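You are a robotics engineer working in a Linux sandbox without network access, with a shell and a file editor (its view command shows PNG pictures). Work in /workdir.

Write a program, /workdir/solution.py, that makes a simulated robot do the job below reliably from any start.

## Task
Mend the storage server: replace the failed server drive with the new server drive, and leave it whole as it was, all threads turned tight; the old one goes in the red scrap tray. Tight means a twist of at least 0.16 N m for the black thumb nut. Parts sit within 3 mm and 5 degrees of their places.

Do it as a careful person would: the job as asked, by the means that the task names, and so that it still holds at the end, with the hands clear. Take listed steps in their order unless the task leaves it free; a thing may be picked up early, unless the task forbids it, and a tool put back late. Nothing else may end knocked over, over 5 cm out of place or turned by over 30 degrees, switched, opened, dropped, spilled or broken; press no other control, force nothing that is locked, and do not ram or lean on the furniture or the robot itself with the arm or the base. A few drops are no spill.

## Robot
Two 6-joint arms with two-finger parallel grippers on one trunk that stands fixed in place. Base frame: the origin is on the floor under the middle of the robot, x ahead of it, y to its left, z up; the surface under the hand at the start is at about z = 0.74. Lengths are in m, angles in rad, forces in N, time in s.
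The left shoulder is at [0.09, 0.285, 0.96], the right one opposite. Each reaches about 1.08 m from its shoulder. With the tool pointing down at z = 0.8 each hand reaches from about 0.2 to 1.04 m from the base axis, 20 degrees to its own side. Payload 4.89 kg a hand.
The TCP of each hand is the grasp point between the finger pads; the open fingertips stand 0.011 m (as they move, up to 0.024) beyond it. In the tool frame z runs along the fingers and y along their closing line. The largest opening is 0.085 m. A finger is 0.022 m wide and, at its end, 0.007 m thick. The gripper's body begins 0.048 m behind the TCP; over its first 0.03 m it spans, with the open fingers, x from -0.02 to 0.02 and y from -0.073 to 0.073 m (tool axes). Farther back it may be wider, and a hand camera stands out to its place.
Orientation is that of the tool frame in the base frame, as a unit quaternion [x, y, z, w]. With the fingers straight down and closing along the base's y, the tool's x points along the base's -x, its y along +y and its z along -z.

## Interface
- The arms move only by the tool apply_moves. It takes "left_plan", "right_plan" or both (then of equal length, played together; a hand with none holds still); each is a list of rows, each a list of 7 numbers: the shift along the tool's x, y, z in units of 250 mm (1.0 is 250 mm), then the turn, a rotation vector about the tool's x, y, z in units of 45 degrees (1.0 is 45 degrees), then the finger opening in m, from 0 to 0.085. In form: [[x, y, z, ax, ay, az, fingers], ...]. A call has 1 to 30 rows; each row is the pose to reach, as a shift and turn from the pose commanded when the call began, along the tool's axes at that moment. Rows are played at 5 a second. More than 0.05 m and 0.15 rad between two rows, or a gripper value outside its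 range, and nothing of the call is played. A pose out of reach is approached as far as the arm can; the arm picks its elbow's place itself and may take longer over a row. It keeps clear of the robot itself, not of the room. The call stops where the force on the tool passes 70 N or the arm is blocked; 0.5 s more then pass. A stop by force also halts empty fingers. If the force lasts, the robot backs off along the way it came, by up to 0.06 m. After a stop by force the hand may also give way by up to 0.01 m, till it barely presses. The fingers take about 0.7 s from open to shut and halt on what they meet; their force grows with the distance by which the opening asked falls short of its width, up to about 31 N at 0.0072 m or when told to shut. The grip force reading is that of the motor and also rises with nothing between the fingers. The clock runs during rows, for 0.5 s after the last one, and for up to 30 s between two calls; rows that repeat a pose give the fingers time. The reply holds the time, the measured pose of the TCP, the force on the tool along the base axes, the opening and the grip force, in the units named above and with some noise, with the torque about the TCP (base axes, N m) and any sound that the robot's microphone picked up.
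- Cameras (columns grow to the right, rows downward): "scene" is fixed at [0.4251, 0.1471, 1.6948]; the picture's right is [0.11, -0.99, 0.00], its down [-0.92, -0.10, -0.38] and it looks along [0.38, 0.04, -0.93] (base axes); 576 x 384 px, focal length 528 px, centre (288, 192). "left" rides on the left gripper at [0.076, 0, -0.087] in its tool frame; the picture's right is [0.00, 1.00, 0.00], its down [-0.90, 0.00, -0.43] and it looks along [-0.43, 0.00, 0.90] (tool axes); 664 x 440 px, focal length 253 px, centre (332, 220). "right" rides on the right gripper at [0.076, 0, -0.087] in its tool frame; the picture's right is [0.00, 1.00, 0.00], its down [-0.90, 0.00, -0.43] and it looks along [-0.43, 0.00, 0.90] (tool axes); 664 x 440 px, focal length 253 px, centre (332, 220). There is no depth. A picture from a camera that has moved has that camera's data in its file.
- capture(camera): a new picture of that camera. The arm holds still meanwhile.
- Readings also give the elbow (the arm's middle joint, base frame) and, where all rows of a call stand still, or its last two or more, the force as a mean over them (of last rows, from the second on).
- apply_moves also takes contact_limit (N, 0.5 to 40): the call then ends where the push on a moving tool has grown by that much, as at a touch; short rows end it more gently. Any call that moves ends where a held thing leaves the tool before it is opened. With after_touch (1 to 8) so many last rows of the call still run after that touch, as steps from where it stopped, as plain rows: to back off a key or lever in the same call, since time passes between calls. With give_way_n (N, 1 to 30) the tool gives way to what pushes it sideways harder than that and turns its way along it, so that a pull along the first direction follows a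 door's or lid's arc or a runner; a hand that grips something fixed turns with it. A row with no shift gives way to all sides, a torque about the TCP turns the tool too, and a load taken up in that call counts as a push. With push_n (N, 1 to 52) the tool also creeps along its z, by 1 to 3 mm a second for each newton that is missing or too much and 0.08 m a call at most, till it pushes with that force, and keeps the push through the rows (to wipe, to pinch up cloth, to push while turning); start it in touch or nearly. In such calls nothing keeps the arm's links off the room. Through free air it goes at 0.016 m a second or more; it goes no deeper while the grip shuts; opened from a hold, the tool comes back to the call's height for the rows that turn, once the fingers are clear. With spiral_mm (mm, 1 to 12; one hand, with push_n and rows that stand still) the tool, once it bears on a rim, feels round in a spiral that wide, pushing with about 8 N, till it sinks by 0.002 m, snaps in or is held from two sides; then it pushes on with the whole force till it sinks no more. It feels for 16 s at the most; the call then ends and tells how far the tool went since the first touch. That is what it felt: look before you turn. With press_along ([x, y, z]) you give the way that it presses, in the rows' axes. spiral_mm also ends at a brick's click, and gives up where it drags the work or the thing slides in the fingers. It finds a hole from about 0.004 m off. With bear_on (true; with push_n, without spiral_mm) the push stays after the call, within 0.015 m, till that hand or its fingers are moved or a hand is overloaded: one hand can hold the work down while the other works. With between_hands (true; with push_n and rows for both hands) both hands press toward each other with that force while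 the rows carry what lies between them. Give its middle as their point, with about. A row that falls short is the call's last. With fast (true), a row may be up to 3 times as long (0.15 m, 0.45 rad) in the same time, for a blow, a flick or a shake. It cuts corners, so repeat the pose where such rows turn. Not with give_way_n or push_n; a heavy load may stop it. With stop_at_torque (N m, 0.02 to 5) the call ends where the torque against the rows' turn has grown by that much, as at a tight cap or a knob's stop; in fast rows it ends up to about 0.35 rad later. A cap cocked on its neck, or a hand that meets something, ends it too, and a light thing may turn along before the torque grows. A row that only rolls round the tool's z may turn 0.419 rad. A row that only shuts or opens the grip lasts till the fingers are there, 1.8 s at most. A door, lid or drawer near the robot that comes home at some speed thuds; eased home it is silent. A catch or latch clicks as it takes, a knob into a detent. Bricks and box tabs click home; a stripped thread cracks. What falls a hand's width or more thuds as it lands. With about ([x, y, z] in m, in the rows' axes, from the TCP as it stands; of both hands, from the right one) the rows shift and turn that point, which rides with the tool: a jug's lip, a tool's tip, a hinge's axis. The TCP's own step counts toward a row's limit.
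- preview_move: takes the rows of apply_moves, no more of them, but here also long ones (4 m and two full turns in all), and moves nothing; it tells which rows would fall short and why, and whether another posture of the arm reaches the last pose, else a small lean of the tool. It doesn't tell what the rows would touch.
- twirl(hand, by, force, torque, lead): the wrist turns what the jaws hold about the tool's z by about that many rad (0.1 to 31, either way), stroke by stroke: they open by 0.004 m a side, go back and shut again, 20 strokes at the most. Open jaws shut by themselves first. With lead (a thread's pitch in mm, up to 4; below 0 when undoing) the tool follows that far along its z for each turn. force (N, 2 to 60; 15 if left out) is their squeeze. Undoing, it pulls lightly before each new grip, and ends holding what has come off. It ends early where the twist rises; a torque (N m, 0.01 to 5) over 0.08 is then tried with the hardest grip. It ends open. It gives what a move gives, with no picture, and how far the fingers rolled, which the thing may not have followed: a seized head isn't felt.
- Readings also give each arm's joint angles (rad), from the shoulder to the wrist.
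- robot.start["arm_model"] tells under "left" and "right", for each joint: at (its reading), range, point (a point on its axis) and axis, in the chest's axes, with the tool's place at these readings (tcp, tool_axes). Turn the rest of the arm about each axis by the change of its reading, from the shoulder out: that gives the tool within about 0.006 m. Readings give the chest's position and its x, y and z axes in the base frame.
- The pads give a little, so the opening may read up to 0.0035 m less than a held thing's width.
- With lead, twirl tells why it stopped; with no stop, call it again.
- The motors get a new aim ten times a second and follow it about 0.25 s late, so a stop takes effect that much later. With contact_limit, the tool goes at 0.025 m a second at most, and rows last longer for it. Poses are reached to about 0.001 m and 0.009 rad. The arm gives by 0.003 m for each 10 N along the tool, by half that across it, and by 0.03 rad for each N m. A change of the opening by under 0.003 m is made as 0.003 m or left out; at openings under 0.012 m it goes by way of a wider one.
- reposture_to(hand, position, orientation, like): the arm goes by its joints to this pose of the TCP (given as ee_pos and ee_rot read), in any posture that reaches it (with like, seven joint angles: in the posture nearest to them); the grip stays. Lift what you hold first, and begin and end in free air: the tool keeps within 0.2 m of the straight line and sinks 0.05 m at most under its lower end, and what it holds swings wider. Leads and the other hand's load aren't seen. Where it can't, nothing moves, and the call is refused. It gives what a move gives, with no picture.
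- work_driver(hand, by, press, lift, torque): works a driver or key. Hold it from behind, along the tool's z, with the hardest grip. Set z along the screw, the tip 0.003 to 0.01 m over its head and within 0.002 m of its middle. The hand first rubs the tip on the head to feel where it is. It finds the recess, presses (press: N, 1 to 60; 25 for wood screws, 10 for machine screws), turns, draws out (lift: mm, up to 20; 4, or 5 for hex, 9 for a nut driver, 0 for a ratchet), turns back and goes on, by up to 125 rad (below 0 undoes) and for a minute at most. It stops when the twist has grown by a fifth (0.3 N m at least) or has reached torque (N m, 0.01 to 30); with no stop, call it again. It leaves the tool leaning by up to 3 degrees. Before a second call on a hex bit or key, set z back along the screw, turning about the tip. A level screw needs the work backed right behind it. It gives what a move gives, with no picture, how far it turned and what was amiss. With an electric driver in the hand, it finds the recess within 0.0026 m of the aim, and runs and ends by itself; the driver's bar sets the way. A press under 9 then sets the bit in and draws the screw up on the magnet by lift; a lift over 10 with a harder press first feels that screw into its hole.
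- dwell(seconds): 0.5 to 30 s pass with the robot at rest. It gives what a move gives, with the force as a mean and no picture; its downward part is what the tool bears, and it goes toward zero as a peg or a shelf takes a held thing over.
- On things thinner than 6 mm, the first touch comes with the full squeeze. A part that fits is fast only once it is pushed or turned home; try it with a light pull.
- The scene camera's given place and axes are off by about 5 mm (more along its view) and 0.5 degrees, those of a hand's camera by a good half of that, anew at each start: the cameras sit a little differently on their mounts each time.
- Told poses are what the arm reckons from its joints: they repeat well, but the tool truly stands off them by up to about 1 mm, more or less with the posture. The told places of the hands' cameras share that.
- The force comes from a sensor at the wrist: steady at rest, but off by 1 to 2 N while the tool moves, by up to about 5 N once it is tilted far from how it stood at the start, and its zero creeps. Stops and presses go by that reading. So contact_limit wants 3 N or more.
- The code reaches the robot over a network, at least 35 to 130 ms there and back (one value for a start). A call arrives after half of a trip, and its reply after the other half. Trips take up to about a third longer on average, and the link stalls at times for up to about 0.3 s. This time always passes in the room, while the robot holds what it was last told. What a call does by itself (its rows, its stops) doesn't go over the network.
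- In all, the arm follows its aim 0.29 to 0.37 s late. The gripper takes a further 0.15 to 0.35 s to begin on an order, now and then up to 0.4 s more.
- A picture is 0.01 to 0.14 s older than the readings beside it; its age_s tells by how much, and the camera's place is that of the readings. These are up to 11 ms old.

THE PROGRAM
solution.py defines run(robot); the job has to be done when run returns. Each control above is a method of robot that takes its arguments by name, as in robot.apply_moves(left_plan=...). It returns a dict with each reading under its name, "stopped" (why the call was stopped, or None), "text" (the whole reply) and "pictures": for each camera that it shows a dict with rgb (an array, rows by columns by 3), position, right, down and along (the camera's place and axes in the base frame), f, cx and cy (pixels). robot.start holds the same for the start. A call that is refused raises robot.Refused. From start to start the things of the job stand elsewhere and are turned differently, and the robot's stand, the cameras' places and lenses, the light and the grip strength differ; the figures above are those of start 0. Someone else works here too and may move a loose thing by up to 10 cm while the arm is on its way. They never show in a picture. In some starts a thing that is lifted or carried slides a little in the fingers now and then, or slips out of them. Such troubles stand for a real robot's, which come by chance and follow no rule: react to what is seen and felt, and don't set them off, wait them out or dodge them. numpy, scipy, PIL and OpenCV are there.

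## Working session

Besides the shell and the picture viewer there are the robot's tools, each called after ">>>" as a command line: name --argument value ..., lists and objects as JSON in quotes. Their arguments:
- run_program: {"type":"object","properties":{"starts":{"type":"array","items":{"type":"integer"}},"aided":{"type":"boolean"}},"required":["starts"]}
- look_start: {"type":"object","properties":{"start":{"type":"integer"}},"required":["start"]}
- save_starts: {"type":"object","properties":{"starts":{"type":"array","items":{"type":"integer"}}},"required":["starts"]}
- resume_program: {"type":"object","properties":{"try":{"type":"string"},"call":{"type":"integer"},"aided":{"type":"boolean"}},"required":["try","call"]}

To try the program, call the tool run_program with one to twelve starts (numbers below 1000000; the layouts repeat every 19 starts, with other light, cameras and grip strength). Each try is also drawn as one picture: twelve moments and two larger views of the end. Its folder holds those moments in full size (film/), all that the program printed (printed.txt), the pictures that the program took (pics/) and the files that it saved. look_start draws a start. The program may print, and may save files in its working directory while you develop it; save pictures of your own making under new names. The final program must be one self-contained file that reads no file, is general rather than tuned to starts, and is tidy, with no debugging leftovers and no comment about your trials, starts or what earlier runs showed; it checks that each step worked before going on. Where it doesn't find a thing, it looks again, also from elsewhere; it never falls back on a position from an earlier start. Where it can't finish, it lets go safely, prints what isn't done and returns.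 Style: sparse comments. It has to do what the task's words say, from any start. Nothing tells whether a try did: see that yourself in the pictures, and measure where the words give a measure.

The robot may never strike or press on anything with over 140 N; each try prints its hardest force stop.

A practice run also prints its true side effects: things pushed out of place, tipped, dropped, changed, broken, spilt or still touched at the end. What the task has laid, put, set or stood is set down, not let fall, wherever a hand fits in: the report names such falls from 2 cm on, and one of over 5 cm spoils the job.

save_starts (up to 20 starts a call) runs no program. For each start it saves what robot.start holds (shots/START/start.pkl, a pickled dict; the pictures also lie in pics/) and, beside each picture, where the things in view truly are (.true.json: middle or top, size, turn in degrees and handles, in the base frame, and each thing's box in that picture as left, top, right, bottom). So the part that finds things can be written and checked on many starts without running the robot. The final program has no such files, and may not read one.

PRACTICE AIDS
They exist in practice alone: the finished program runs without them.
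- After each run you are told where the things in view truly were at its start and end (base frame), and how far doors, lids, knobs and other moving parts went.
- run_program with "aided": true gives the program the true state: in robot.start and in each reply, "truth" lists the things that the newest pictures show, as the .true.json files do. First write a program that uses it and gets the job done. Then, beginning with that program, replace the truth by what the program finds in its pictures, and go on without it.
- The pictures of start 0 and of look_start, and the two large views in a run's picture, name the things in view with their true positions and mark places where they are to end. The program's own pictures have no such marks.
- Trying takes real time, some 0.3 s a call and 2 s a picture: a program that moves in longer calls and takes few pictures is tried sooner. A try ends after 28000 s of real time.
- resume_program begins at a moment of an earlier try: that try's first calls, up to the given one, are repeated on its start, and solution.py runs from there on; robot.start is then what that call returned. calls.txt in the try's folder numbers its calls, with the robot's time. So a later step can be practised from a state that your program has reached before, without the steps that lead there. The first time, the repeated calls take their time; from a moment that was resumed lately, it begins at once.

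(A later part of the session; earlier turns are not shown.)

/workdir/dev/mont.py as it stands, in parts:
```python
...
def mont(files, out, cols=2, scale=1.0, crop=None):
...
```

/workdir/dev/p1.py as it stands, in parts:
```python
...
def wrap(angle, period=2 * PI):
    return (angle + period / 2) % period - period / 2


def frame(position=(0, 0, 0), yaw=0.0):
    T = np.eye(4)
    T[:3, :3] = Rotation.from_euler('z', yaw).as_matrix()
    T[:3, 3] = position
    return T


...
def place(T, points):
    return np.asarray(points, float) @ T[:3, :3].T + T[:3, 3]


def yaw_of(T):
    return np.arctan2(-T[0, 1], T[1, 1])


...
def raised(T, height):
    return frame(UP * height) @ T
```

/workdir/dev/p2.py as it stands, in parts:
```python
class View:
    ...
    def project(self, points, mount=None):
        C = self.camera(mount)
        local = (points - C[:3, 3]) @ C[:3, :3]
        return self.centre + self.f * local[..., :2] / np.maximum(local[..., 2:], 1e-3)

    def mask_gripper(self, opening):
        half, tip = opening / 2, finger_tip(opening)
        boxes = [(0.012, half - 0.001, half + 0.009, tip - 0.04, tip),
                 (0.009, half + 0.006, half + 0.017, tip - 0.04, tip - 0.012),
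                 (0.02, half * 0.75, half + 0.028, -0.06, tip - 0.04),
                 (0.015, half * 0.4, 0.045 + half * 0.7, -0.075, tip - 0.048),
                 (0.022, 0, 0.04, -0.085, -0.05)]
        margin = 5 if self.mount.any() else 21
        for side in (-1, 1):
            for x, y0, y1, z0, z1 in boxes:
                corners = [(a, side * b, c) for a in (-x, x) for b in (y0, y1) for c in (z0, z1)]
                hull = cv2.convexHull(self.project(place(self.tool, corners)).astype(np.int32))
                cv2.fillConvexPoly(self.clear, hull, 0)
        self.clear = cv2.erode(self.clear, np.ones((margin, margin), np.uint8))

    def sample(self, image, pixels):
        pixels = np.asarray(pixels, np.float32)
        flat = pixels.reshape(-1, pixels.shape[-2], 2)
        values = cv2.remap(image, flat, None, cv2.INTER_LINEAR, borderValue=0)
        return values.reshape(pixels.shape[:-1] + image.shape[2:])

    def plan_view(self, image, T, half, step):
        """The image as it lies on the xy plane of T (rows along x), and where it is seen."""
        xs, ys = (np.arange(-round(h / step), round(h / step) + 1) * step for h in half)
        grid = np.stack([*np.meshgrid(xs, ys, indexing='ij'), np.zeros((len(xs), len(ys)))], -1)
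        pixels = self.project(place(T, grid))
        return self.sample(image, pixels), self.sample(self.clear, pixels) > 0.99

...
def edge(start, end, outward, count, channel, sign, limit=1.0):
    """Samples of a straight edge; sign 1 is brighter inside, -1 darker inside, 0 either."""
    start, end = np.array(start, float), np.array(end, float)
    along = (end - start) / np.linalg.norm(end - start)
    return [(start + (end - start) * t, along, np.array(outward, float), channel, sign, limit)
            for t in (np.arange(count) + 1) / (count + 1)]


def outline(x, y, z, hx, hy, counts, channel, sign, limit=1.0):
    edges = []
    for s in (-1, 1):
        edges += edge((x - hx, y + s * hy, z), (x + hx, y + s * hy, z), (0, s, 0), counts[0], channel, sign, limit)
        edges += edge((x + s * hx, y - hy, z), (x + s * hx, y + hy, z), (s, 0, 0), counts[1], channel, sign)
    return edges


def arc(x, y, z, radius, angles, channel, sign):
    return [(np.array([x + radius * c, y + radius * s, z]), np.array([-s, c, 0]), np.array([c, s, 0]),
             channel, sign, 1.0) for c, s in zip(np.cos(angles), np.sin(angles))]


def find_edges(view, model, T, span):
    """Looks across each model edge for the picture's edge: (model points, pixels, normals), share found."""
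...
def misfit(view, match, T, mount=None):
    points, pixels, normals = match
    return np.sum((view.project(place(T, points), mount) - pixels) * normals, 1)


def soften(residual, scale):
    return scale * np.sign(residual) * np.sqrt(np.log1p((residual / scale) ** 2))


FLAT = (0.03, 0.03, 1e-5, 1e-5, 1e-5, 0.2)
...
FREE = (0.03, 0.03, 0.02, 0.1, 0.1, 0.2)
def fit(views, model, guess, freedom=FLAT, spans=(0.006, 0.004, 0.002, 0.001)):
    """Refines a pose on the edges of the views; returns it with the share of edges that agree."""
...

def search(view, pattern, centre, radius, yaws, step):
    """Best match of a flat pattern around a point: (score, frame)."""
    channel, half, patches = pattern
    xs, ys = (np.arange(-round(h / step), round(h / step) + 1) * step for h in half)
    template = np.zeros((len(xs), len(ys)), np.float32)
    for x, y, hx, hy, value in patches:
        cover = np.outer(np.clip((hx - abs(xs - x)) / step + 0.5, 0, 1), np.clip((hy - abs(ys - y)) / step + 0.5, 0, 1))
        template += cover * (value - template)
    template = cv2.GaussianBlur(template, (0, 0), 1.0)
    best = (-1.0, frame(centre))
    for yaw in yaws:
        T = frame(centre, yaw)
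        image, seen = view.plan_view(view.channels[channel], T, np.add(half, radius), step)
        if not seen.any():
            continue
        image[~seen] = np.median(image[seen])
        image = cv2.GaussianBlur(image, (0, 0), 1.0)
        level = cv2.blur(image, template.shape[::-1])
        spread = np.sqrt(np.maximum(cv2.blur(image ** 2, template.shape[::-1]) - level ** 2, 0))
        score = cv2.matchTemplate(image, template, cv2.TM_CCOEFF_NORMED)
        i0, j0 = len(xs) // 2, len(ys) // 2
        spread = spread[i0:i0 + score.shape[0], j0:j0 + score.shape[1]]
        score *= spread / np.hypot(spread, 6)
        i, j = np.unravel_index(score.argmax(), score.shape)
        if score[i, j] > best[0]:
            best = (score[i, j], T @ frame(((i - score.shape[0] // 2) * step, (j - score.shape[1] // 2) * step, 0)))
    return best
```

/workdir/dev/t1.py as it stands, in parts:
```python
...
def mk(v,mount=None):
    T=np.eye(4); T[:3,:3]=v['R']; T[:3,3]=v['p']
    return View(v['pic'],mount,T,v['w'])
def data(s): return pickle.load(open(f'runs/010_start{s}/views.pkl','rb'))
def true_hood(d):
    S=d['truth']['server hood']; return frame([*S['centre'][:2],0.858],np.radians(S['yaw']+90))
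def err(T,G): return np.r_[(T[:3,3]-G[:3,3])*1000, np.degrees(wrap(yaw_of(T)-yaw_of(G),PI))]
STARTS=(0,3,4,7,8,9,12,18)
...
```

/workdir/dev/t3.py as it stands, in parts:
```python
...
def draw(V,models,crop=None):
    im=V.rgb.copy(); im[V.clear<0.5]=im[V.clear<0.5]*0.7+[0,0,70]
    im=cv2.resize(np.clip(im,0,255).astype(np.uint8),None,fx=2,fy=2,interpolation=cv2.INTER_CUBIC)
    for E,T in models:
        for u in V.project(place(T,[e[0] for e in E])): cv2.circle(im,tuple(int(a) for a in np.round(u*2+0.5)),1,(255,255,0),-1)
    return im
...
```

View /workdir/tmp/a.png

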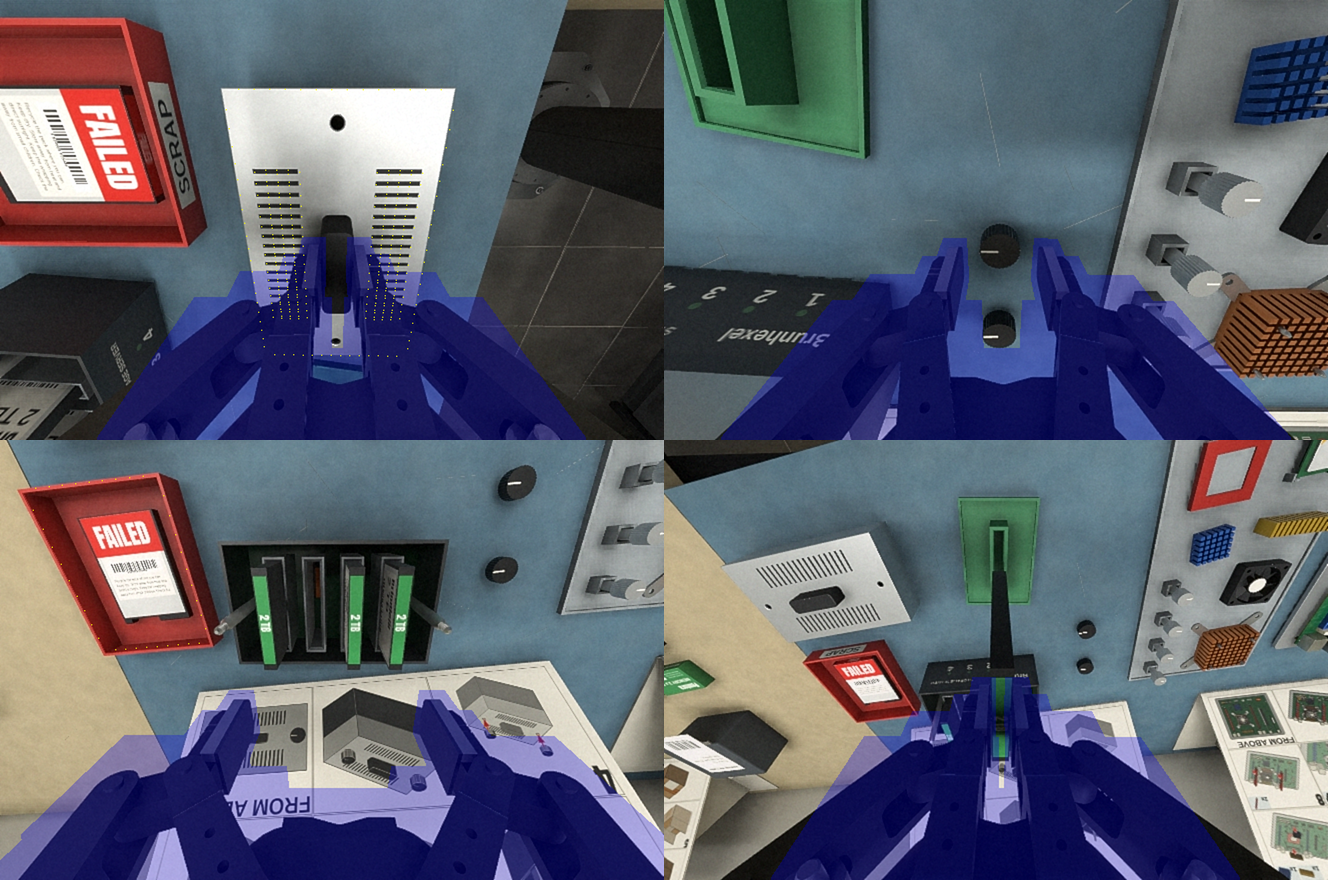

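```bash
cd /workdir; python3 - <<'EOF'
s=open('dev/p2.py').read()
s=s.replace("""                 (0.02, half * 0.75, half + 0.028, -0.06, tip - 0.04),
                 (0.015, half * 0.4, 0.045 + half * 0.7, -0.075, tip - 0.048),
                 (0.022, 0, 0.04, -0.085, -0.05)]""","""                 (0.02, half * 0.75, half + 0.012, -0.06, tip - 0.042),
                 (0.012, half * 0.75, half + 0.028, -0.06, tip - 0.04),
                 (0.012, half * 0.4, 0.045 + half * 0.7, -0.075, tip - 0.055),
                 (0.022, 0, 0.04, -0.085, -0.058)]""")
s=s.replace("""    def sample(self, image, pixels):""","""    def mask(self, T, half, bottom, top):
        corners = [(a * half[0], b * half[1], z) for a in (-1, 1) for b in (-1, 1) for z in (bottom, top)]
        cv2.fillConvexPoly(self.clear, cv2.convexHull(self.project(place(T, corners)).astype(np.int32)), 0)

    def sample(self, image, pixels):""")
a=s.index("def search(")
s=s[:a]+'''def draw(patches, xs, ys, step):
    image = np.zeros((len(xs), len(ys)), np.float32)
    for x, y, hx, hy, value in patches:
        if hy is None:
            inside = hx - np.hypot(xs[:, None] - x, ys - y)
        else:
            inside = np.minimum(hx - abs(xs[:, None] - x), hy - abs(ys - y))
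        image += np.clip(inside / step + 0.5, 0, 1) * (value - image)
    return image


def search(view, pattern, centre, radius, yaws, step, count=1):
    """The best matches of a flat pattern around a point, as (score, frame), best first."""
    channel, half, patches = pattern
    xs, ys = (np.arange(-round(h / step), round(h / step) + 1) * step for h in half)
    template = cv2.GaussianBlur(draw(patches, xs, ys, step), (0, 0), 1.0)
    apart = min(half)
    found = []
    for yaw in yaws:
        T = frame(centre, yaw)
        image, seen = view.plan_view(view.channels[channel], T, np.add(half, radius), step)
        if not seen.any():
            continue
        image[~seen] = np.median(image[seen])
        image = cv2.GaussianBlur(image, (0, 0), 1.0)
        score = cv2.matchTemplate(image, template, cv2.TM_CCOEFF_NORMED)
        middle = np.s_[len(xs) // 2:len(xs) // 2 + score.shape[0], len(ys) // 2:len(ys) // 2 + score.shape[1]]
        level, square, share = (cv2.blur(a, template.shape[::-1])[middle] for a in (image, image ** 2, 1.0 * seen))
        spread = np.sqrt(np.maximum(square - level ** 2, 0))
        score *= spread / np.hypot(spread, 5) * np.clip(share * 2, 0, 1)
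        for _ in range(count):
            i, j = np.unravel_index(score.argmax(), score.shape)
            offset = np.subtract((i, j), np.array(score.shape) // 2) * step
            found.append((score[i, j], T @ frame((*offset, 0))))
            cv2.circle(score, (int(j), int(i)), int(apart / step), -1, -1)
    best = []
    for score, T in sorted(found, key=lambda m: -m[0]):
        if all(gap(T, other) > apart for _, other in best):
            best.append((score, T))
    return best[:count]
'''
open('dev/p2.py','w').write(s)
EOF
cat > dev/p3.py <<'EOF'


# Heights over the bench, and sizes. The server's frame lies in the middle of its hood's top, y along it.
BENCH = 0.74
SERVER_TOP, HOOD_HEIGHT, NUT_HEIGHT, NUT_RADIUS = 0.118, 0.048, 0.018, 0.012
STUDS, BAYS, BAY_TOP = (0.07, -0.07), (0.045, 0.015, -0.015, -0.045), -0.008
DRIVE_LENGTH, SPARE_TOP, TRAY_FLOOR, TRAY_RIM = 0.1, 0.104, 0.004, 0.028
PITCH, THREAD = 0.0008, 0.005
ALL_YAWS = np.radians(np.arange(-90, 90, 6))

HOOD_EDGES = outline(0, 0, 0, 0.05, 0.084, (14, 20), 'grey', 0) + [
    e for x in (-0.03, 0.03) for k in range(-8, 9)
    for e in outline(x, 0.006 * k, 0, 0.011, 0.001, (3, 1), 'grey', -1, limit=0.0025)]
HOOD_PATTERN = ('white', (0.056, 0.09), [
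    (0, 0, 0.056, 0.09, 0.4), (0, 0, 0.05, 0.084, 1), (0, 0, 0.009, 0.027, 0.1),
    (0.03, 0, 0.011, 0.05, 0.65), (-0.03, 0, 0.011, 0.05, 0.65),
    (0, 0.07, 0.012, None, 0.55), (0, -0.07, 0.012, None, 0.55)])
HOLDER_PATTERN = ('green', (0.072, 0.054), [(0, 0, 0.06, 0.0425, 1), (0, 0, 0.035, 0.012, 0.7)])
STRIP_PATTERN = ('green', (0.036, 0.0075), [(0, 0, 0.03, 0.0042, 1), (0, 0, 0.006, 0.003, 0.5)])
TRAY_PATTERN = ('red', (0.087, 0.072), [(0, 0, 0.075, 0.06, 1)])
TRAY_EDGES = outline(0, 0, 0, 0.075, 0.06, (15, 12), 'red', 1)
NUT_PATTERN = ('grey', (0.021, 0.021), [(0, 0, 0.021, 0.021, 1), (0, 0, 0.0135, None, 0)])


def strip_edges(y=0.0, z=0.0, channel='green'):
    return outline(0, y, z, 0.0302, 0.0042, (12, 4), channel, 1)


def nut_edges(view, T):
    """The outline of an upright nut (frame at its foot): far half of the top, near half of the foot."""
    camera = place(np.linalg.inv(T), view.camera()[:3, 3])
    towards = np.arctan2(camera[1], camera[0])
    half = np.linspace(-1.45, 1.45, 21)
    return (arc(0, 0, NUT_HEIGHT, NUT_RADIUS, towards + PI + half, 'grey', -1)
            + arc(0, 0, 0, NUT_RADIUS, towards + half, 'grey', -1))


def like(T, reference):
    """T, turned by half a turn if that brings it nearer to the reference."""
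    return T if abs(wrap(yaw_of(T) - yaw_of(reference))) <= PI / 2 else T @ frame(yaw=PI)


def attempts(guess):
    """Search windows (radius, yaws), first the near one."""
    yield 0.012, yaw_of(guess) + np.radians(np.arange(-6, 7, 3))
    yield 0.13, yaw_of(guess) + ALL_YAWS


def see_hood(view, guess, freedom=FLAT):
    for radius, yaws in attempts(guess):
        for score, T in search(view, HOOD_PATTERN, guess[:3, 3], radius, yaws, 0.002, 2):
            T, share = fit([view], HOOD_EDGES, T, freedom)
            if share > 0.62:
                return T
    return None


def see_case(view, guess, bays):
    """The open server, by the strips of the drives in these bays and by its rim."""
    pattern = ('vivid', (0.04, 0.08), [(0, y, 0.03, 0.0042, 1) for y in bays])
    strips = [e for y in bays for e in strip_edges(y, BAY_TOP, 'vivid')]
    rim = outline(0, 0, -HOOD_HEIGHT, 0.0501, 0.0842, (8, 12), 'grey', 0)
    for radius, yaws in attempts(guess):
        for score, T in search(view, pattern, guess[:3, 3] + BAY_TOP * UP, radius, yaws, 0.0015, 3):
            T, share = fit([view], strips, raised(T, -BAY_TOP), FLAT, (0.003, 0.002, 0.001))
            if share > 0.6 and find_edges(view, rim, T, 0.002)[1] > 0.3:
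                return T
    return None


def see_strip(view, guess, radius):
    yaws = yaw_of(guess) + np.radians(np.arange(-9, 10, 3))
    for score, T in search(view, STRIP_PATTERN, guess[:3, 3], radius, yaws, 0.001):
        T, share = fit([view], strip_edges(), T, FLAT, (0.003, 0.002, 0.001))
        if score > 0.4 and share > 0.6:
            return T
    return None


def holders(view, centre, radius, yaws):
    """Places where the new drive may stand, as (score, frame of its top)."""
    found = []
    for score, T in search(view, HOLDER_PATTERN, centre - (SPARE_TOP - 0.006) * UP, radius, yaws, 0.003, 3):
        T = raised(T, SPARE_TOP - 0.006)
        strips = search(view, STRIP_PATTERN, T[:3, 3], 0.015, yaw_of(T) + np.radians([-8, -4, 0, 4, 8]), 0.0015)
        found += [((score + more) / 2, top) for more, top in strips]
    return sorted(found, key=lambda m: -m[0])


def see_spare(view, guess):
    found = see_strip(view, guess, 0.008)
    if found is None:
        for score, T in holders(view, guess[:3, 3], 0.13, yaw_of(guess) + ALL_YAWS):
            found = see_strip(view, T, 0.005) if score > 0.45 else None
            if found is not None:
                break
    return found


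def see_tray(view, guess):
    for radius, yaws in attempts(guess):
        for score, T in search(view, TRAY_PATTERN, guess[:3, 3], radius, yaws, 0.003):
            T, share = fit([view], TRAY_EDGES, T, FLAT, (0.012, 0.008, 0.004, 0.002))
            if score > 0.55 and share > 0.4:
                return T
    return None


def see_nuts(view, centre, radius):
    """Upright nuts whose foot is at the centre's height, nearest first."""
    found = []
    for score, T in search(view, NUT_PATTERN, centre + NUT_HEIGHT / 2 * UP, radius, [0], 0.0015, 6):
        T = raised(T, -NUT_HEIGHT / 2)
        if score > 0.45:
            T, share = fit([view], nut_edges(view, T), T, (0.03, 0.03) + (1e-5,) * 4, (0.004, 0.002, 0.001))
            if share > 0.7 and all(gap(T, other) > 0.01 for other in found):
                found.append(T)
    return sorted(found, key=lambda T: gap(T, frame(centre)))


def held_nut(view, guess):
    """The nut between the fingers; the picture tells its shift along the tool's x, the height is taken as given."""
    rim = [e for e in nut_edges(view, guess) if abs(e[2][0]) > 0.6]
    T, share = fit([view], rim, guess, (0.005,) + (1e-5,) * 5, (0.006, 0.003, 0.0015))
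    return T if share > 0.5 else None


def held_drive(view, guess):
    """A drive pinched by its faces (frame at its top), seen on its edge."""
    near = np.sign(place(np.linalg.inv(guess), view.camera()[:3, 3])[0])
    x, half = 0.035 * near, 0.0047
    model = strip_edges() + edge((x, -half, -DRIVE_LENGTH), (x, half, -DRIVE_LENGTH), (0, 0, -1), 4, 'grey', -1)
    for s in (-1, 1):
        model += edge((x, s * half, -0.02), (x, s * half, -DRIVE_LENGTH), (0, s, 0), 12, 'grey', -1)
    T, share = fit([view], model, guess, (0.01, 0.0005, 0.01, 0.01, 0.1, 0.005), (0.012, 0.008, 0.004, 0.002, 0.001))
    return T if share > 0.6 else None


def calibrate(views, hood, mount, height):
    """Finds how the camera sits on the hand from several views of the hood; returns the hood's frame."""
    matches = []
    for view in views:
        T = see_hood(view, hood, FREE)
        if T is not None:
            matches.append((view, find_edges(view, HOOD_EDGES, like(T, hood), 0.001)[0]))
    if len(matches) < len(views) - 1:
        return None
    start = frame((*hood[:2, 3], height), yaw_of(hood))

    def residual(x):
        T = start @ frame(x[:3], x[3])
        return np.concatenate([soften(misfit(v, m, T, x[4:]), 0.5) for v, m in matches]
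                              + [x[4:] / 0.005, 3 * soften(x[2:3] / 0.001, 1.0)])
    x = least_squares(residual, np.r_[np.zeros(4), mount], x_scale=0.001).x
    T = start @ frame(x[:3], x[3])
    if max(np.median(np.abs(misfit(v, m, T, x[4:]))) for v, m in matches) > 0.5:
        return None
    mount[:] = x[4:]
    return T


class Floor:
    """Where the bench is bare, judged by its colour."""
    STEP, HALF = 0.005, (0.4, 0.5)

    def __init__(self, views, origin):
        self.origin = origin
        xs, ys = (np.arange(-round(h / self.STEP), round(h / self.STEP) + 1) * self.STEP for h in self.HALF)
        self.points = np.stack(np.meshgrid(xs + origin[0], ys + origin[1], indexing='ij'), -1)
        bare = np.zeros(self.points.shape[:2], bool)
        near = np.linalg.norm(self.points - origin[:2], axis=-1) < 0.25
        for view in views:
            image, seen = view.plan_view(cv2.GaussianBlur(view.rgb, (0, 0), 1.0), frame(origin), self.HALF, self.STEP)
            total = image.sum(-1) + 1
            hue = image[..., ::2] / total[..., None]
            lit = seen & near & (total > 120)
            if lit.sum() < 100:
                continue
            counts, *bins = np.histogram2d(*hue[lit].T, bins=50, range=[(0, 0.3), (0.3, 0.7)])
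            if counts.max() < 5:
                continue
            peak = np.unravel_index(cv2.GaussianBlur(counts, (0, 0), 1.5).argmax(), counts.shape)
            alike = np.linalg.norm(hue - [b[k] + (b[1] - b[0]) / 2 for b, k in zip(bins, peak)], axis=-1) < 0.04
            level = total / np.median(total[alike & lit])
            bare |= seen & alike & (level > 0.5) & (level < 1.7)
        self.bare = cv2.medianBlur(bare.astype(np.uint8), 3)

    def room(self, boxes):
        """Distance of each point from the nearest thing or edge."""
        bare = self.bare.copy()
        for T, half, _ in boxes:
            local = (self.points - T[:2, 3]) @ frame(yaw=yaw_of(T))[:2, :2]
            bare[np.all(np.abs(local) < half, -1)] = 0
        bare[[0, -1]] = bare[:, [0, -1]] = 0
        return cv2.distanceTransform(bare, cv2.DIST_L2, 5) * self.STEP

    def at(self, room, points):
        index = np.rint((np.asarray(points)[..., :2] - self.points[0, 0]) / self.STEP).astype(int)
        index = np.clip(index, 0, np.array(room.shape) - 1)
        return room[index[..., 0], index[..., 1]]
EOF
cat > dev/t4.py <<'EOF'
exec(open('dev/t1.py').read().split("if __name__")[0])
sys.path.insert(0,'dev'); from mont import mont
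def mk2(v,m):
    V=mk(v,m); V.told[:3,3]=place(V.tool,(0.076,0,-0.087)); return V
ims=[]
for s in STARTS:
    d=data(s); G=true_hood(d); M={}
    for h in ('left','right'):
        M[h]=np.zeros(6); t=time.time()
        T=calibrate([mk2(v,M[h]) for v in d['views'] if v['hand']==h and v['tag']=='hood'],G,M[h],0.858)
        print(s,h,None if T is None else err(T,G),'%.1fs'%(time.time()-t),end=' | ')
    print()
    D=d['truth']['server drive']; GD=frame([*D['centre'][:2],0.844],np.radians(D['yaw']+90))
    t=d['truth']['red scrap tray*']; GT=frame([*t['top'][:2],0.768],np.radians(t['yaw']+90))
    sv=[mk2(v,M[v['hand']]) for v in d['views'] if v['tag']=='survey']
    for V in sv:
        print('   holders',[(round(float(a),2),round(gap(T,GD)*1000)) for a,T in holders(V,np.array([0.72,0,0.844]),0.35,ALL_YAWS)],'tray',[(round(float(a),2),round(gap(T,GT)*1000)) for a,T in search(V,TRAY_PATTERN,(0.72,0,0.768),0.35,ALL_YAWS,0.004,2)])
    for v in d['views']:
        V=mk2(v,M[v['hand']])
        if v['tag']=='drive':
            T=see_spare(V,GD@frame((0.04,-0.03,0),0.4)); print('   spare',None if T is None else err(T,GD),end='')
        if v['tag']=='tray':
            T=see_tray(V,GT@frame((0.04,-0.03,0),0.4)); print('   tray',None if T is None else err(T,GT),end='')
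    print()
    F=Floor(sv,np.array([*G[:2,3],0.74])); r=F.room([(G,(0.05,0.084),0),(GD,(0.06,0.043),0),(GT,(0.075,0.06),0)])
    im=sv[0].plan_view(sv[0].rgb,frame(F.origin),F.HALF,F.STEP)[0]*0.6; im[...,0]+=np.where(r>0,60+r*1500,0)
    ims.append(np.clip(im,0,255).astype(np.uint8)[::-1,::-1])
mont(ims,'tmp/a.png',4,1.8)
EOF
python3 dev/t4.py
```

```text
0 left [0.17 0.12 0.13 0.2 ] 0.2s | 0 right [ 0.83 -0.35  0.33  0.04] 0.2s | 
   holders [(0.85, 1), (0.25, 415), (0.24, 562)] tray [(0.91, 2), (0.61, 298)]
   holders [(0.83, 2), (0.35, 556), (0.32, 211)] tray [(0.95, 4), (0.59, 300)]
   spare [-0.32  1.01  0.   -0.04]   spare [-0.48  0.04  0.    0.06]   tray [ 0.85 -0.57  0.    0.09]
3 left [-0.66 -0.64 -0.62  0.4 ] 0.2s | 3 right [ 0.08 -0.24 -0.03  0.38] 0.2s | 
   holders [(0.83, 2), (0.34, 304), (0.23, 451)] tray [(0.72, 27), (0.65, 161)]
   holders [(0.29, 629), (0.23, 375), (0.2, 437)] tray [(0.96, 2), (0.59, 153)]
   spare [-0.87 -0.51 -0.    0.98]   spare [-0.71 -0.61 -0.    0.69]   tray [-0.25  0.11  0.    0.21]
4 left [-0.71  0.5  -0.26  0.18] 0.2s | 4 right [-0.59  0.53 -0.05  0.46] 0.2s | 
   holders [(0.82, 0), (0.24, 501), (0.23, 359)] tray [(0.88, 4), (0.54, 346)]
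   holders [(0.35, 643), (0.24, 425), (0.22, 256)] tray [(0.95, 2), (0.58, 220)]
   spare [ 0.22  0.44 -0.   -0.31]   spare [-0.12  0.23  0.   -0.15]   tray [-0.4   0.66  0.    0.21]
7 left [ 0.21  0.2  -0.14 -0.57] 0.2s | 7 right [-0.57  0.7  -0.98 -0.16] 0.2s | 
   holders [(0.83, 3), (0.39, 261)] tray [(0.89, 8), (0.57, 334)]
   holders [(0.32, 397), (0.3, 436), (0.3, 679)] tray [(0.95, 5), (0.59, 348)]
   spare [-0.31 -0.    0.   -0.25]   spare [-0.25 -0.05  0.   -0.03]   tray [-1.14  0.62  0.   -0.13]
8 left [-0.05  0.45  0.51 -0.59] 0.2s | 8 right [-0.5   0.55  0.28 -1.26] 0.2s | 
   holders [(0.81, 1), (0.28, 329), (0.24, 470)] tray [(0.66, 37), (0.58, 160)]
   holders [(0.38, 28), (0.26, 256), (0.24, 463)] tray [(0.93, 2), (0.59, 255)]
   tray [-0.27  0.45  0.   -0.81]   spare [ 0.3   0.5   0.   -0.14]   spare [ 0.56  0.76  0.   -0.07]
9 left [ 1.2  -0.21  0.65 -0.37] 0.2s | 9 right [ 0.47  0.36  0.06 -0.38] 0.3s | 
   holders [(0.81, 1), (0.3, 337), (0.24, 495)] tray [(0.68, 33), (0.58, 164)]
   holders [(0.45, 5), (0.26, 277), (0.22, 489)] tray [(0.96, 2), (0.56, 180)]
   tray [-0.15  0.34  0.   -0.15]   spare [ 1.04 -0.04  0.   -0.43]   spare [ 1.47  0.22  0.   -0.4 ]
12 left [-0.34 -0.64 -0.07 -0.38] 0.6s | 12 right [ 0.32 -0.02 -0.36 -0.3 ] 0.2s | 
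   holders [(0.78, 1), (0.3, 308), (0.22, 351)] tray [(0.92, 5), (0.59, 187)]
   holders [(0.81, 1), (0.24, 333), (0.22, 248)] tray [(0.95, 2), (0.61, 232)]
   tray [-0.51 -0.12  0.    0.55]   spare [ 0.07 -0.63  0.    0.11]   spare [-0.19 -0.75  0.   -0.04]
18 left [ 0.24 -0.38  0.19 -0.58] 0.2s | 18 right [ 0.37 -0.39  0.02 -0.34] 0.2s | 
   holders [(0.84, 0), (0.32, 284), (0.24, 500)] tray [(0.85, 6), (0.62, 223)]
   holders [(0.35, 20), (0.33, 655), (0.24, 426)] tray [(0.96, 1), (0.62, 266)]
   spare [-0.28  0.78  0.    0.04]   spare [-0.43  0.26  0.    0.12]   tray [-0.68  0.25  0.   -0.19]
```

View /workdir/tmp/a.png

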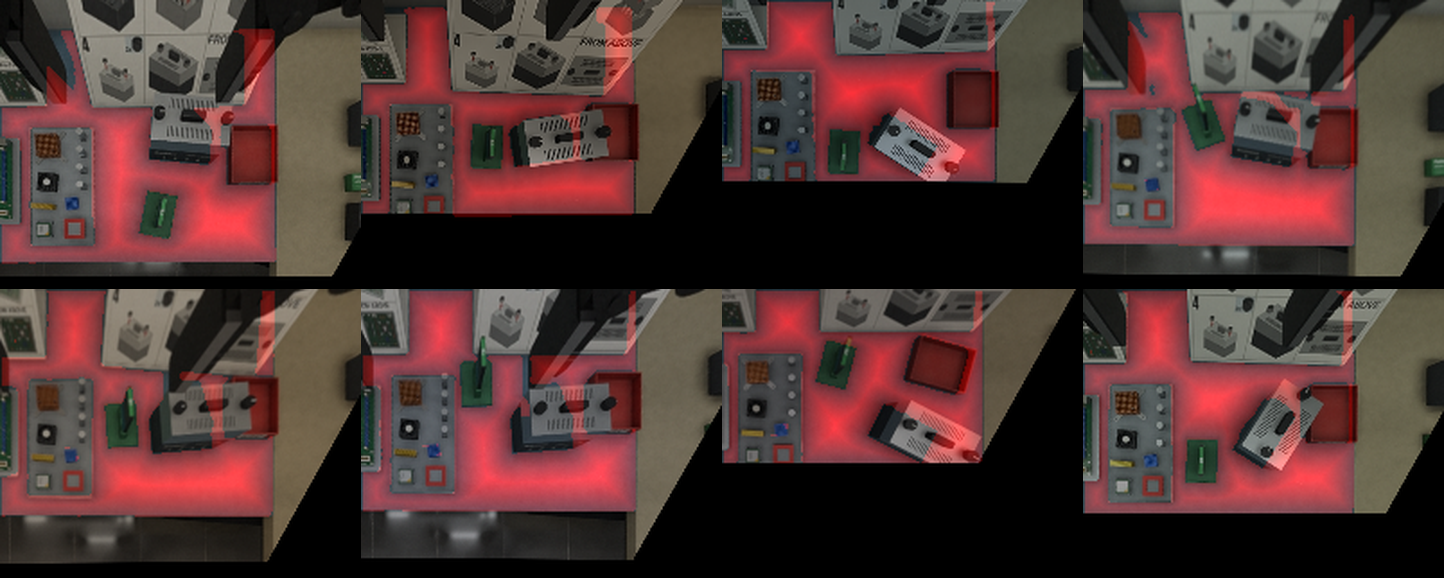

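```bash
cd /workdir && cat dev/p1.py && cat dev/p2.py
```

```text
"""Swaps the failed drive of the storage server and closes the server again."""
import cv2
import numpy as np
from scipy.optimize import least_squares
from scipy.spatial.transform import Rotation

PI = np.pi
UP = np.array([0.0, 0.0, 1.0])


def wrap(angle, period=2 * PI):
    return (angle + period / 2) % period - period / 2


def frame(position=(0, 0, 0), yaw=0.0):
    T = np.eye(4)
    T[:3, :3] = Rotation.from_euler('z', yaw).as_matrix()
    T[:3, 3] = position
    return T


def twist(values):
    T = frame(values[:3])
    T[:3, :3] = Rotation.from_rotvec(values[3:]).as_matrix()
    return T


def place(T, points):
    return np.asarray(points, float) @ T[:3, :3].T + T[:3, 3]


def yaw_of(T):
    return np.arctan2(-T[0, 1], T[1, 1])


def gap(a, b):
    """Horizontal distance between two frames."""
    return np.linalg.norm(a[:2, 3] - b[:2, 3])


def tool(position, yaw=0.0, lean=0.0):
    """Fingers down. At yaw 0 the camera is on the robot's side; a positive lean lowers it."""
    return frame(position, yaw) @ twist([0, 0, 0, 0, PI - lean, 0])


def raised(T, height):
    return frame(UP * height) @ T


class View:
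    """One picture. `mount` is the camera's correction, shared with its arm and refined in place."""

    def __init__(self, picture, mount=None, tool_pose=None, opening=0.085):
        self.rgb = picture['rgb'].astype(np.float32)
        self.f = picture['f']
        self.centre = np.array([picture['cx'], picture['cy']]) - 0.5
        self.told = frame(picture['position'])
        self.told[:3, :3] = np.column_stack([picture[k] for k in ('right', 'down', 'along')])
        self.mount = np.zeros(6) if mount is None else mount
        self.tool = tool_pose
        r, g, b = cv2.split(self.rgb)
        green, red = g - (r + b) / 2, r - (g + b) / 2
        self.channels = {'grey': (r + g + b) / 3, 'white': np.minimum(np.minimum(r, g), b),
                         'green': green, 'red': red, 'vivid': np.maximum(green, red)}
        self.clear = np.ones(r.shape, np.float32)
        if tool_pose is not None:
            self.mask_gripper(opening)

    def camera(self, mount=None):
        return self.told @ twist(self.mount if mount is None else mount)

    def project(self, points, mount=None):
        C = self.camera(mount)
        local = (points - C[:3, 3]) @ C[:3, :3]
        return self.centre + self.f * local[..., :2] / np.maximum(local[..., 2:], 1e-3)

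    def mask_gripper(self, opening):
        half, tip = opening / 2, finger_tip(opening)
        boxes = [(0.012, half - 0.001, half + 0.009, tip - 0.04, tip),
                 (0.009, half + 0.006, half + 0.017, tip - 0.04, tip - 0.012),
                 (0.02, half * 0.75, half + 0.012, -0.06, tip - 0.042),
                 (0.012, half * 0.75, half + 0.028, -0.06, tip - 0.04),
                 (0.012, half * 0.4, 0.045 + half * 0.7, -0.075, tip - 0.055),
                 (0.022, 0, 0.04, -0.085, -0.058)]
        margin = 5 if self.mount.any() else 21
        for side in (-1, 1):
            for x, y0, y1, z0, z1 in boxes:
                corners = [(a, side * b, c) for a in (-x, x) for b in (y0, y1) for c in (z0, z1)]
                hull = cv2.convexHull(self.project(place(self.tool, corners)).astype(np.int32))
                cv2.fillConvexPoly(self.clear, hull, 0)
        self.clear = cv2.erode(self.clear, np.ones((margin, margin), np.uint8))

    def mask(self, T, half, bottom, top):
        corners = [(a * half[0], b * half[1], z) for a in (-1, 1) for b in (-1, 1) for z in (bottom, top)]
        cv2.fillConvexPoly(self.clear, cv2.convexHull(self.project(place(T, corners)).astype(np.int32)), 0)

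    def sample(self, image, pixels):
        pixels = np.asarray(pixels, np.float32)
        flat = pixels.reshape(-1, pixels.shape[-2], 2)
        values = cv2.remap(image, flat, None, cv2.INTER_LINEAR, borderValue=0)
        return values.reshape(pixels.shape[:-1] + image.shape[2:])

    def plan_view(self, image, T, half, step):
        """The image as it lies on the xy plane of T (rows along x), and where it is seen."""
        xs, ys = (np.arange(-round(h / step), round(h / step) + 1) * step for h in half)
        grid = np.stack([*np.meshgrid(xs, ys, indexing='ij'), np.zeros((len(xs), len(ys)))], -1)
        pixels = self.project(place(T, grid))
        return self.sample(image, pixels), self.sample(self.clear, pixels) > 0.99

    def mean(self, channel, points):
        pixels = self.project(np.asarray(points))
        seen = self.sample(self.clear, pixels) > 0.99
        return np.median(self.sample(self.channels[channel], pixels)[seen]) if seen.sum() > 2 else np.nan


def finger_tip(opening):
    return np.interp(opening, [0, 0.025, 0.045, 0.07, 0.085], [0.024, 0.0235, 0.0215, 0.016, 0.011])


def edge(start, end, outward, count, channel, sign, limit=1.0):
    """Samples of a straight edge; sign 1 is brighter inside, -1 darker inside, 0 either."""
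    start, end = np.array(start, float), np.array(end, float)
    along = (end - start) / np.linalg.norm(end - start)
    return [(start + (end - start) * t, along, np.array(outward, float), channel, sign, limit)
            for t in (np.arange(count) + 1) / (count + 1)]


def outline(x, y, z, hx, hy, counts, channel, sign, limit=1.0):
    edges = []
    for s in (-1, 1):
        edges += edge((x - hx, y + s * hy, z), (x + hx, y + s * hy, z), (0, s, 0), counts[0], channel, sign, limit)
        edges += edge((x + s * hx, y - hy, z), (x + s * hx, y + hy, z), (s, 0, 0), counts[1], channel, sign)
    return edges


def arc(x, y, z, radius, angles, channel, sign):
    return [(np.array([x + radius * c, y + radius * s, z]), np.array([-s, c, 0]), np.array([c, s, 0]),
             channel, sign, 1.0) for c, s in zip(np.cos(angles), np.sin(angles))]


def find_edges(view, model, T, span):
    """Looks across each model edge for the picture's edge: (model points, pixels, normals), share found."""
    model = [e for e in model if e[5] >= span]
    points, along, outward, channel, sign, _ = (np.array(column) for column in zip(*model))
    at = view.project(place(T, points))
    tangent = view.project(place(T, points + 1e-4 * along)) - at
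    tangent /= np.linalg.norm(tangent, axis=1, keepdims=True)
    normal = tangent[:, ::-1] * [1, -1]
    scale = np.sum((view.project(place(T, points + 1e-4 * outward)) - at) * normal, 1) / 1e-4
    normal *= np.sign(scale)[:, None]
    reach = np.clip(np.abs(scale) * span, 1.6, 24)
    offsets = np.arange(-np.ceil(reach.max()) - 1.5, np.ceil(reach.max()) + 1.6, 0.5)
    line = at[:, None] + offsets[:, None] * normal[:, None]
    profile = np.zeros(line.shape[:2])
    for name in set(channel):
        rows = channel == name
        profile[rows] = np.mean([view.sample(view.channels[name], line[rows] + k * tangent[rows, None])
                                 for k in (-1, 0, 1)], 0)
    drop = profile[:, :-3] - profile[:, 3:]
    drop = np.where(sign[:, None] == 0, np.abs(drop), drop * sign[:, None])
    offsets = (offsets[:-3] + offsets[3:]) / 2
    clear = view.sample(view.clear, line) > 0.99
    peak = np.zeros_like(drop, bool)
    peak[:, 1:-1] = (drop[:, 1:-1] >= drop[:, :-2]) & (drop[:, 1:-1] > drop[:, 2:])
    near = np.abs(offsets) / reach[:, None]
    merit = drop * (1 - 0.5 * near ** 2) * (peak & (near <= 1) & clear[:, :-3] & clear[:, 3:])
    best = np.clip(merit.argmax(1), 1, len(offsets) - 2)
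    rows = np.arange(len(best))
    seen = view.sample(view.clear, at) > 0.99
    found = seen & (merit[rows, best] > 6)
    a, b, c = (drop[rows, best + k] for k in (-1, 0, 1))
    shift = offsets[best] + 0.25 * (a - c) / np.minimum(a - 2 * b + c, -1e-6)
    pixels = at + shift[:, None] * normal
    share = np.sum(found & (np.abs(shift) < 0.8)) / max(seen.sum(), 0.3 * len(seen))
    return (points[found], pixels[found], normal[found]), share


def misfit(view, match, T, mount=None):
    points, pixels, normals = match
    return np.sum((view.project(place(T, points), mount) - pixels) * normals, 1)


def soften(residual, scale):
    return scale * np.sign(residual) * np.sqrt(np.log1p((residual / scale) ** 2))


FLAT = (0.03, 0.03, 1e-5, 1e-5, 1e-5, 0.2)
LEVEL = (0.03, 0.03, 0.02, 1e-5, 1e-5, 0.2)
FREE = (0.03, 0.03, 0.02, 0.1, 0.1, 0.2)


def fit(views, model, guess, freedom=FLAT, spans=(0.006, 0.004, 0.002, 0.001)):
    """Refines a pose on the edges of the views; returns it with the share of edges that agree."""
    freedom = np.array(freedom)
    x = np.zeros(6)
    for span in spans:
        T = guess @ twist(x * freedom)
        matches = [find_edges(v, model, T, span)[0] for v in views]
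        scale = max(0.4, span * 400)

        def residual(values):
            moved = guess @ twist(values * freedom)
            return np.concatenate([soften(misfit(v, m, moved), scale) for v, m in zip(views, matches)] + [values])
        x = least_squares(residual, x, method='lm', max_nfev=100).x
    T = guess @ twist(x * freedom)
    return T, np.mean([find_edges(v, model, T, spans[-1])[1] for v in views])


def draw(patches, xs, ys, step):
    image = np.zeros((len(xs), len(ys)), np.float32)
    for x, y, hx, hy, value in patches:
        if hy is None:
            inside = hx - np.hypot(xs[:, None] - x, ys - y)
        else:
            inside = np.minimum(hx - abs(xs[:, None] - x), hy - abs(ys - y))
        image += np.clip(inside / step + 0.5, 0, 1) * (value - image)
    return image


def search(view, pattern, centre, radius, yaws, step, count=1):
    """The best matches of a flat pattern around a point, as (score, frame), best first."""
    channel, half, patches = pattern
    xs, ys = (np.arange(-round(h / step), round(h / step) + 1) * step for h in half)
    template = cv2.GaussianBlur(draw(patches, xs, ys, step), (0, 0), 1.0)
    apart = min(half)
    found = []
    for yaw in yaws:
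        T = frame(centre, yaw)
        image, seen = view.plan_view(view.channels[channel], T, np.add(half, radius), step)
        if not seen.any():
            continue
        image[~seen] = np.median(image[seen])
        image = cv2.GaussianBlur(image, (0, 0), 1.0)
        score = cv2.matchTemplate(image, template, cv2.TM_CCOEFF_NORMED)
        middle = np.s_[len(xs) // 2:len(xs) // 2 + score.shape[0], len(ys) // 2:len(ys) // 2 + score.shape[1]]
        level, square, share = (cv2.blur(a, template.shape[::-1])[middle] for a in (image, image ** 2, 1.0 * seen))
        spread = np.sqrt(np.maximum(square - level ** 2, 0))
        score *= spread / np.hypot(spread, 5) * np.clip(share * 2, 0, 1)
        for _ in range(count):
            i, j = np.unravel_index(score.argmax(), score.shape)
            offset = np.subtract((i, j), np.array(score.shape) // 2) * step
            found.append((score[i, j], T @ frame((*offset, 0))))
            cv2.circle(score, (int(j), int(i)), int(apart / step), -1, -1)
    best = []
    for score, T in sorted(found, key=lambda m: -m[0]):
        if all(gap(T, other) > apart for _, other in best):
            best.append((score, T))
    return best[:count]
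```

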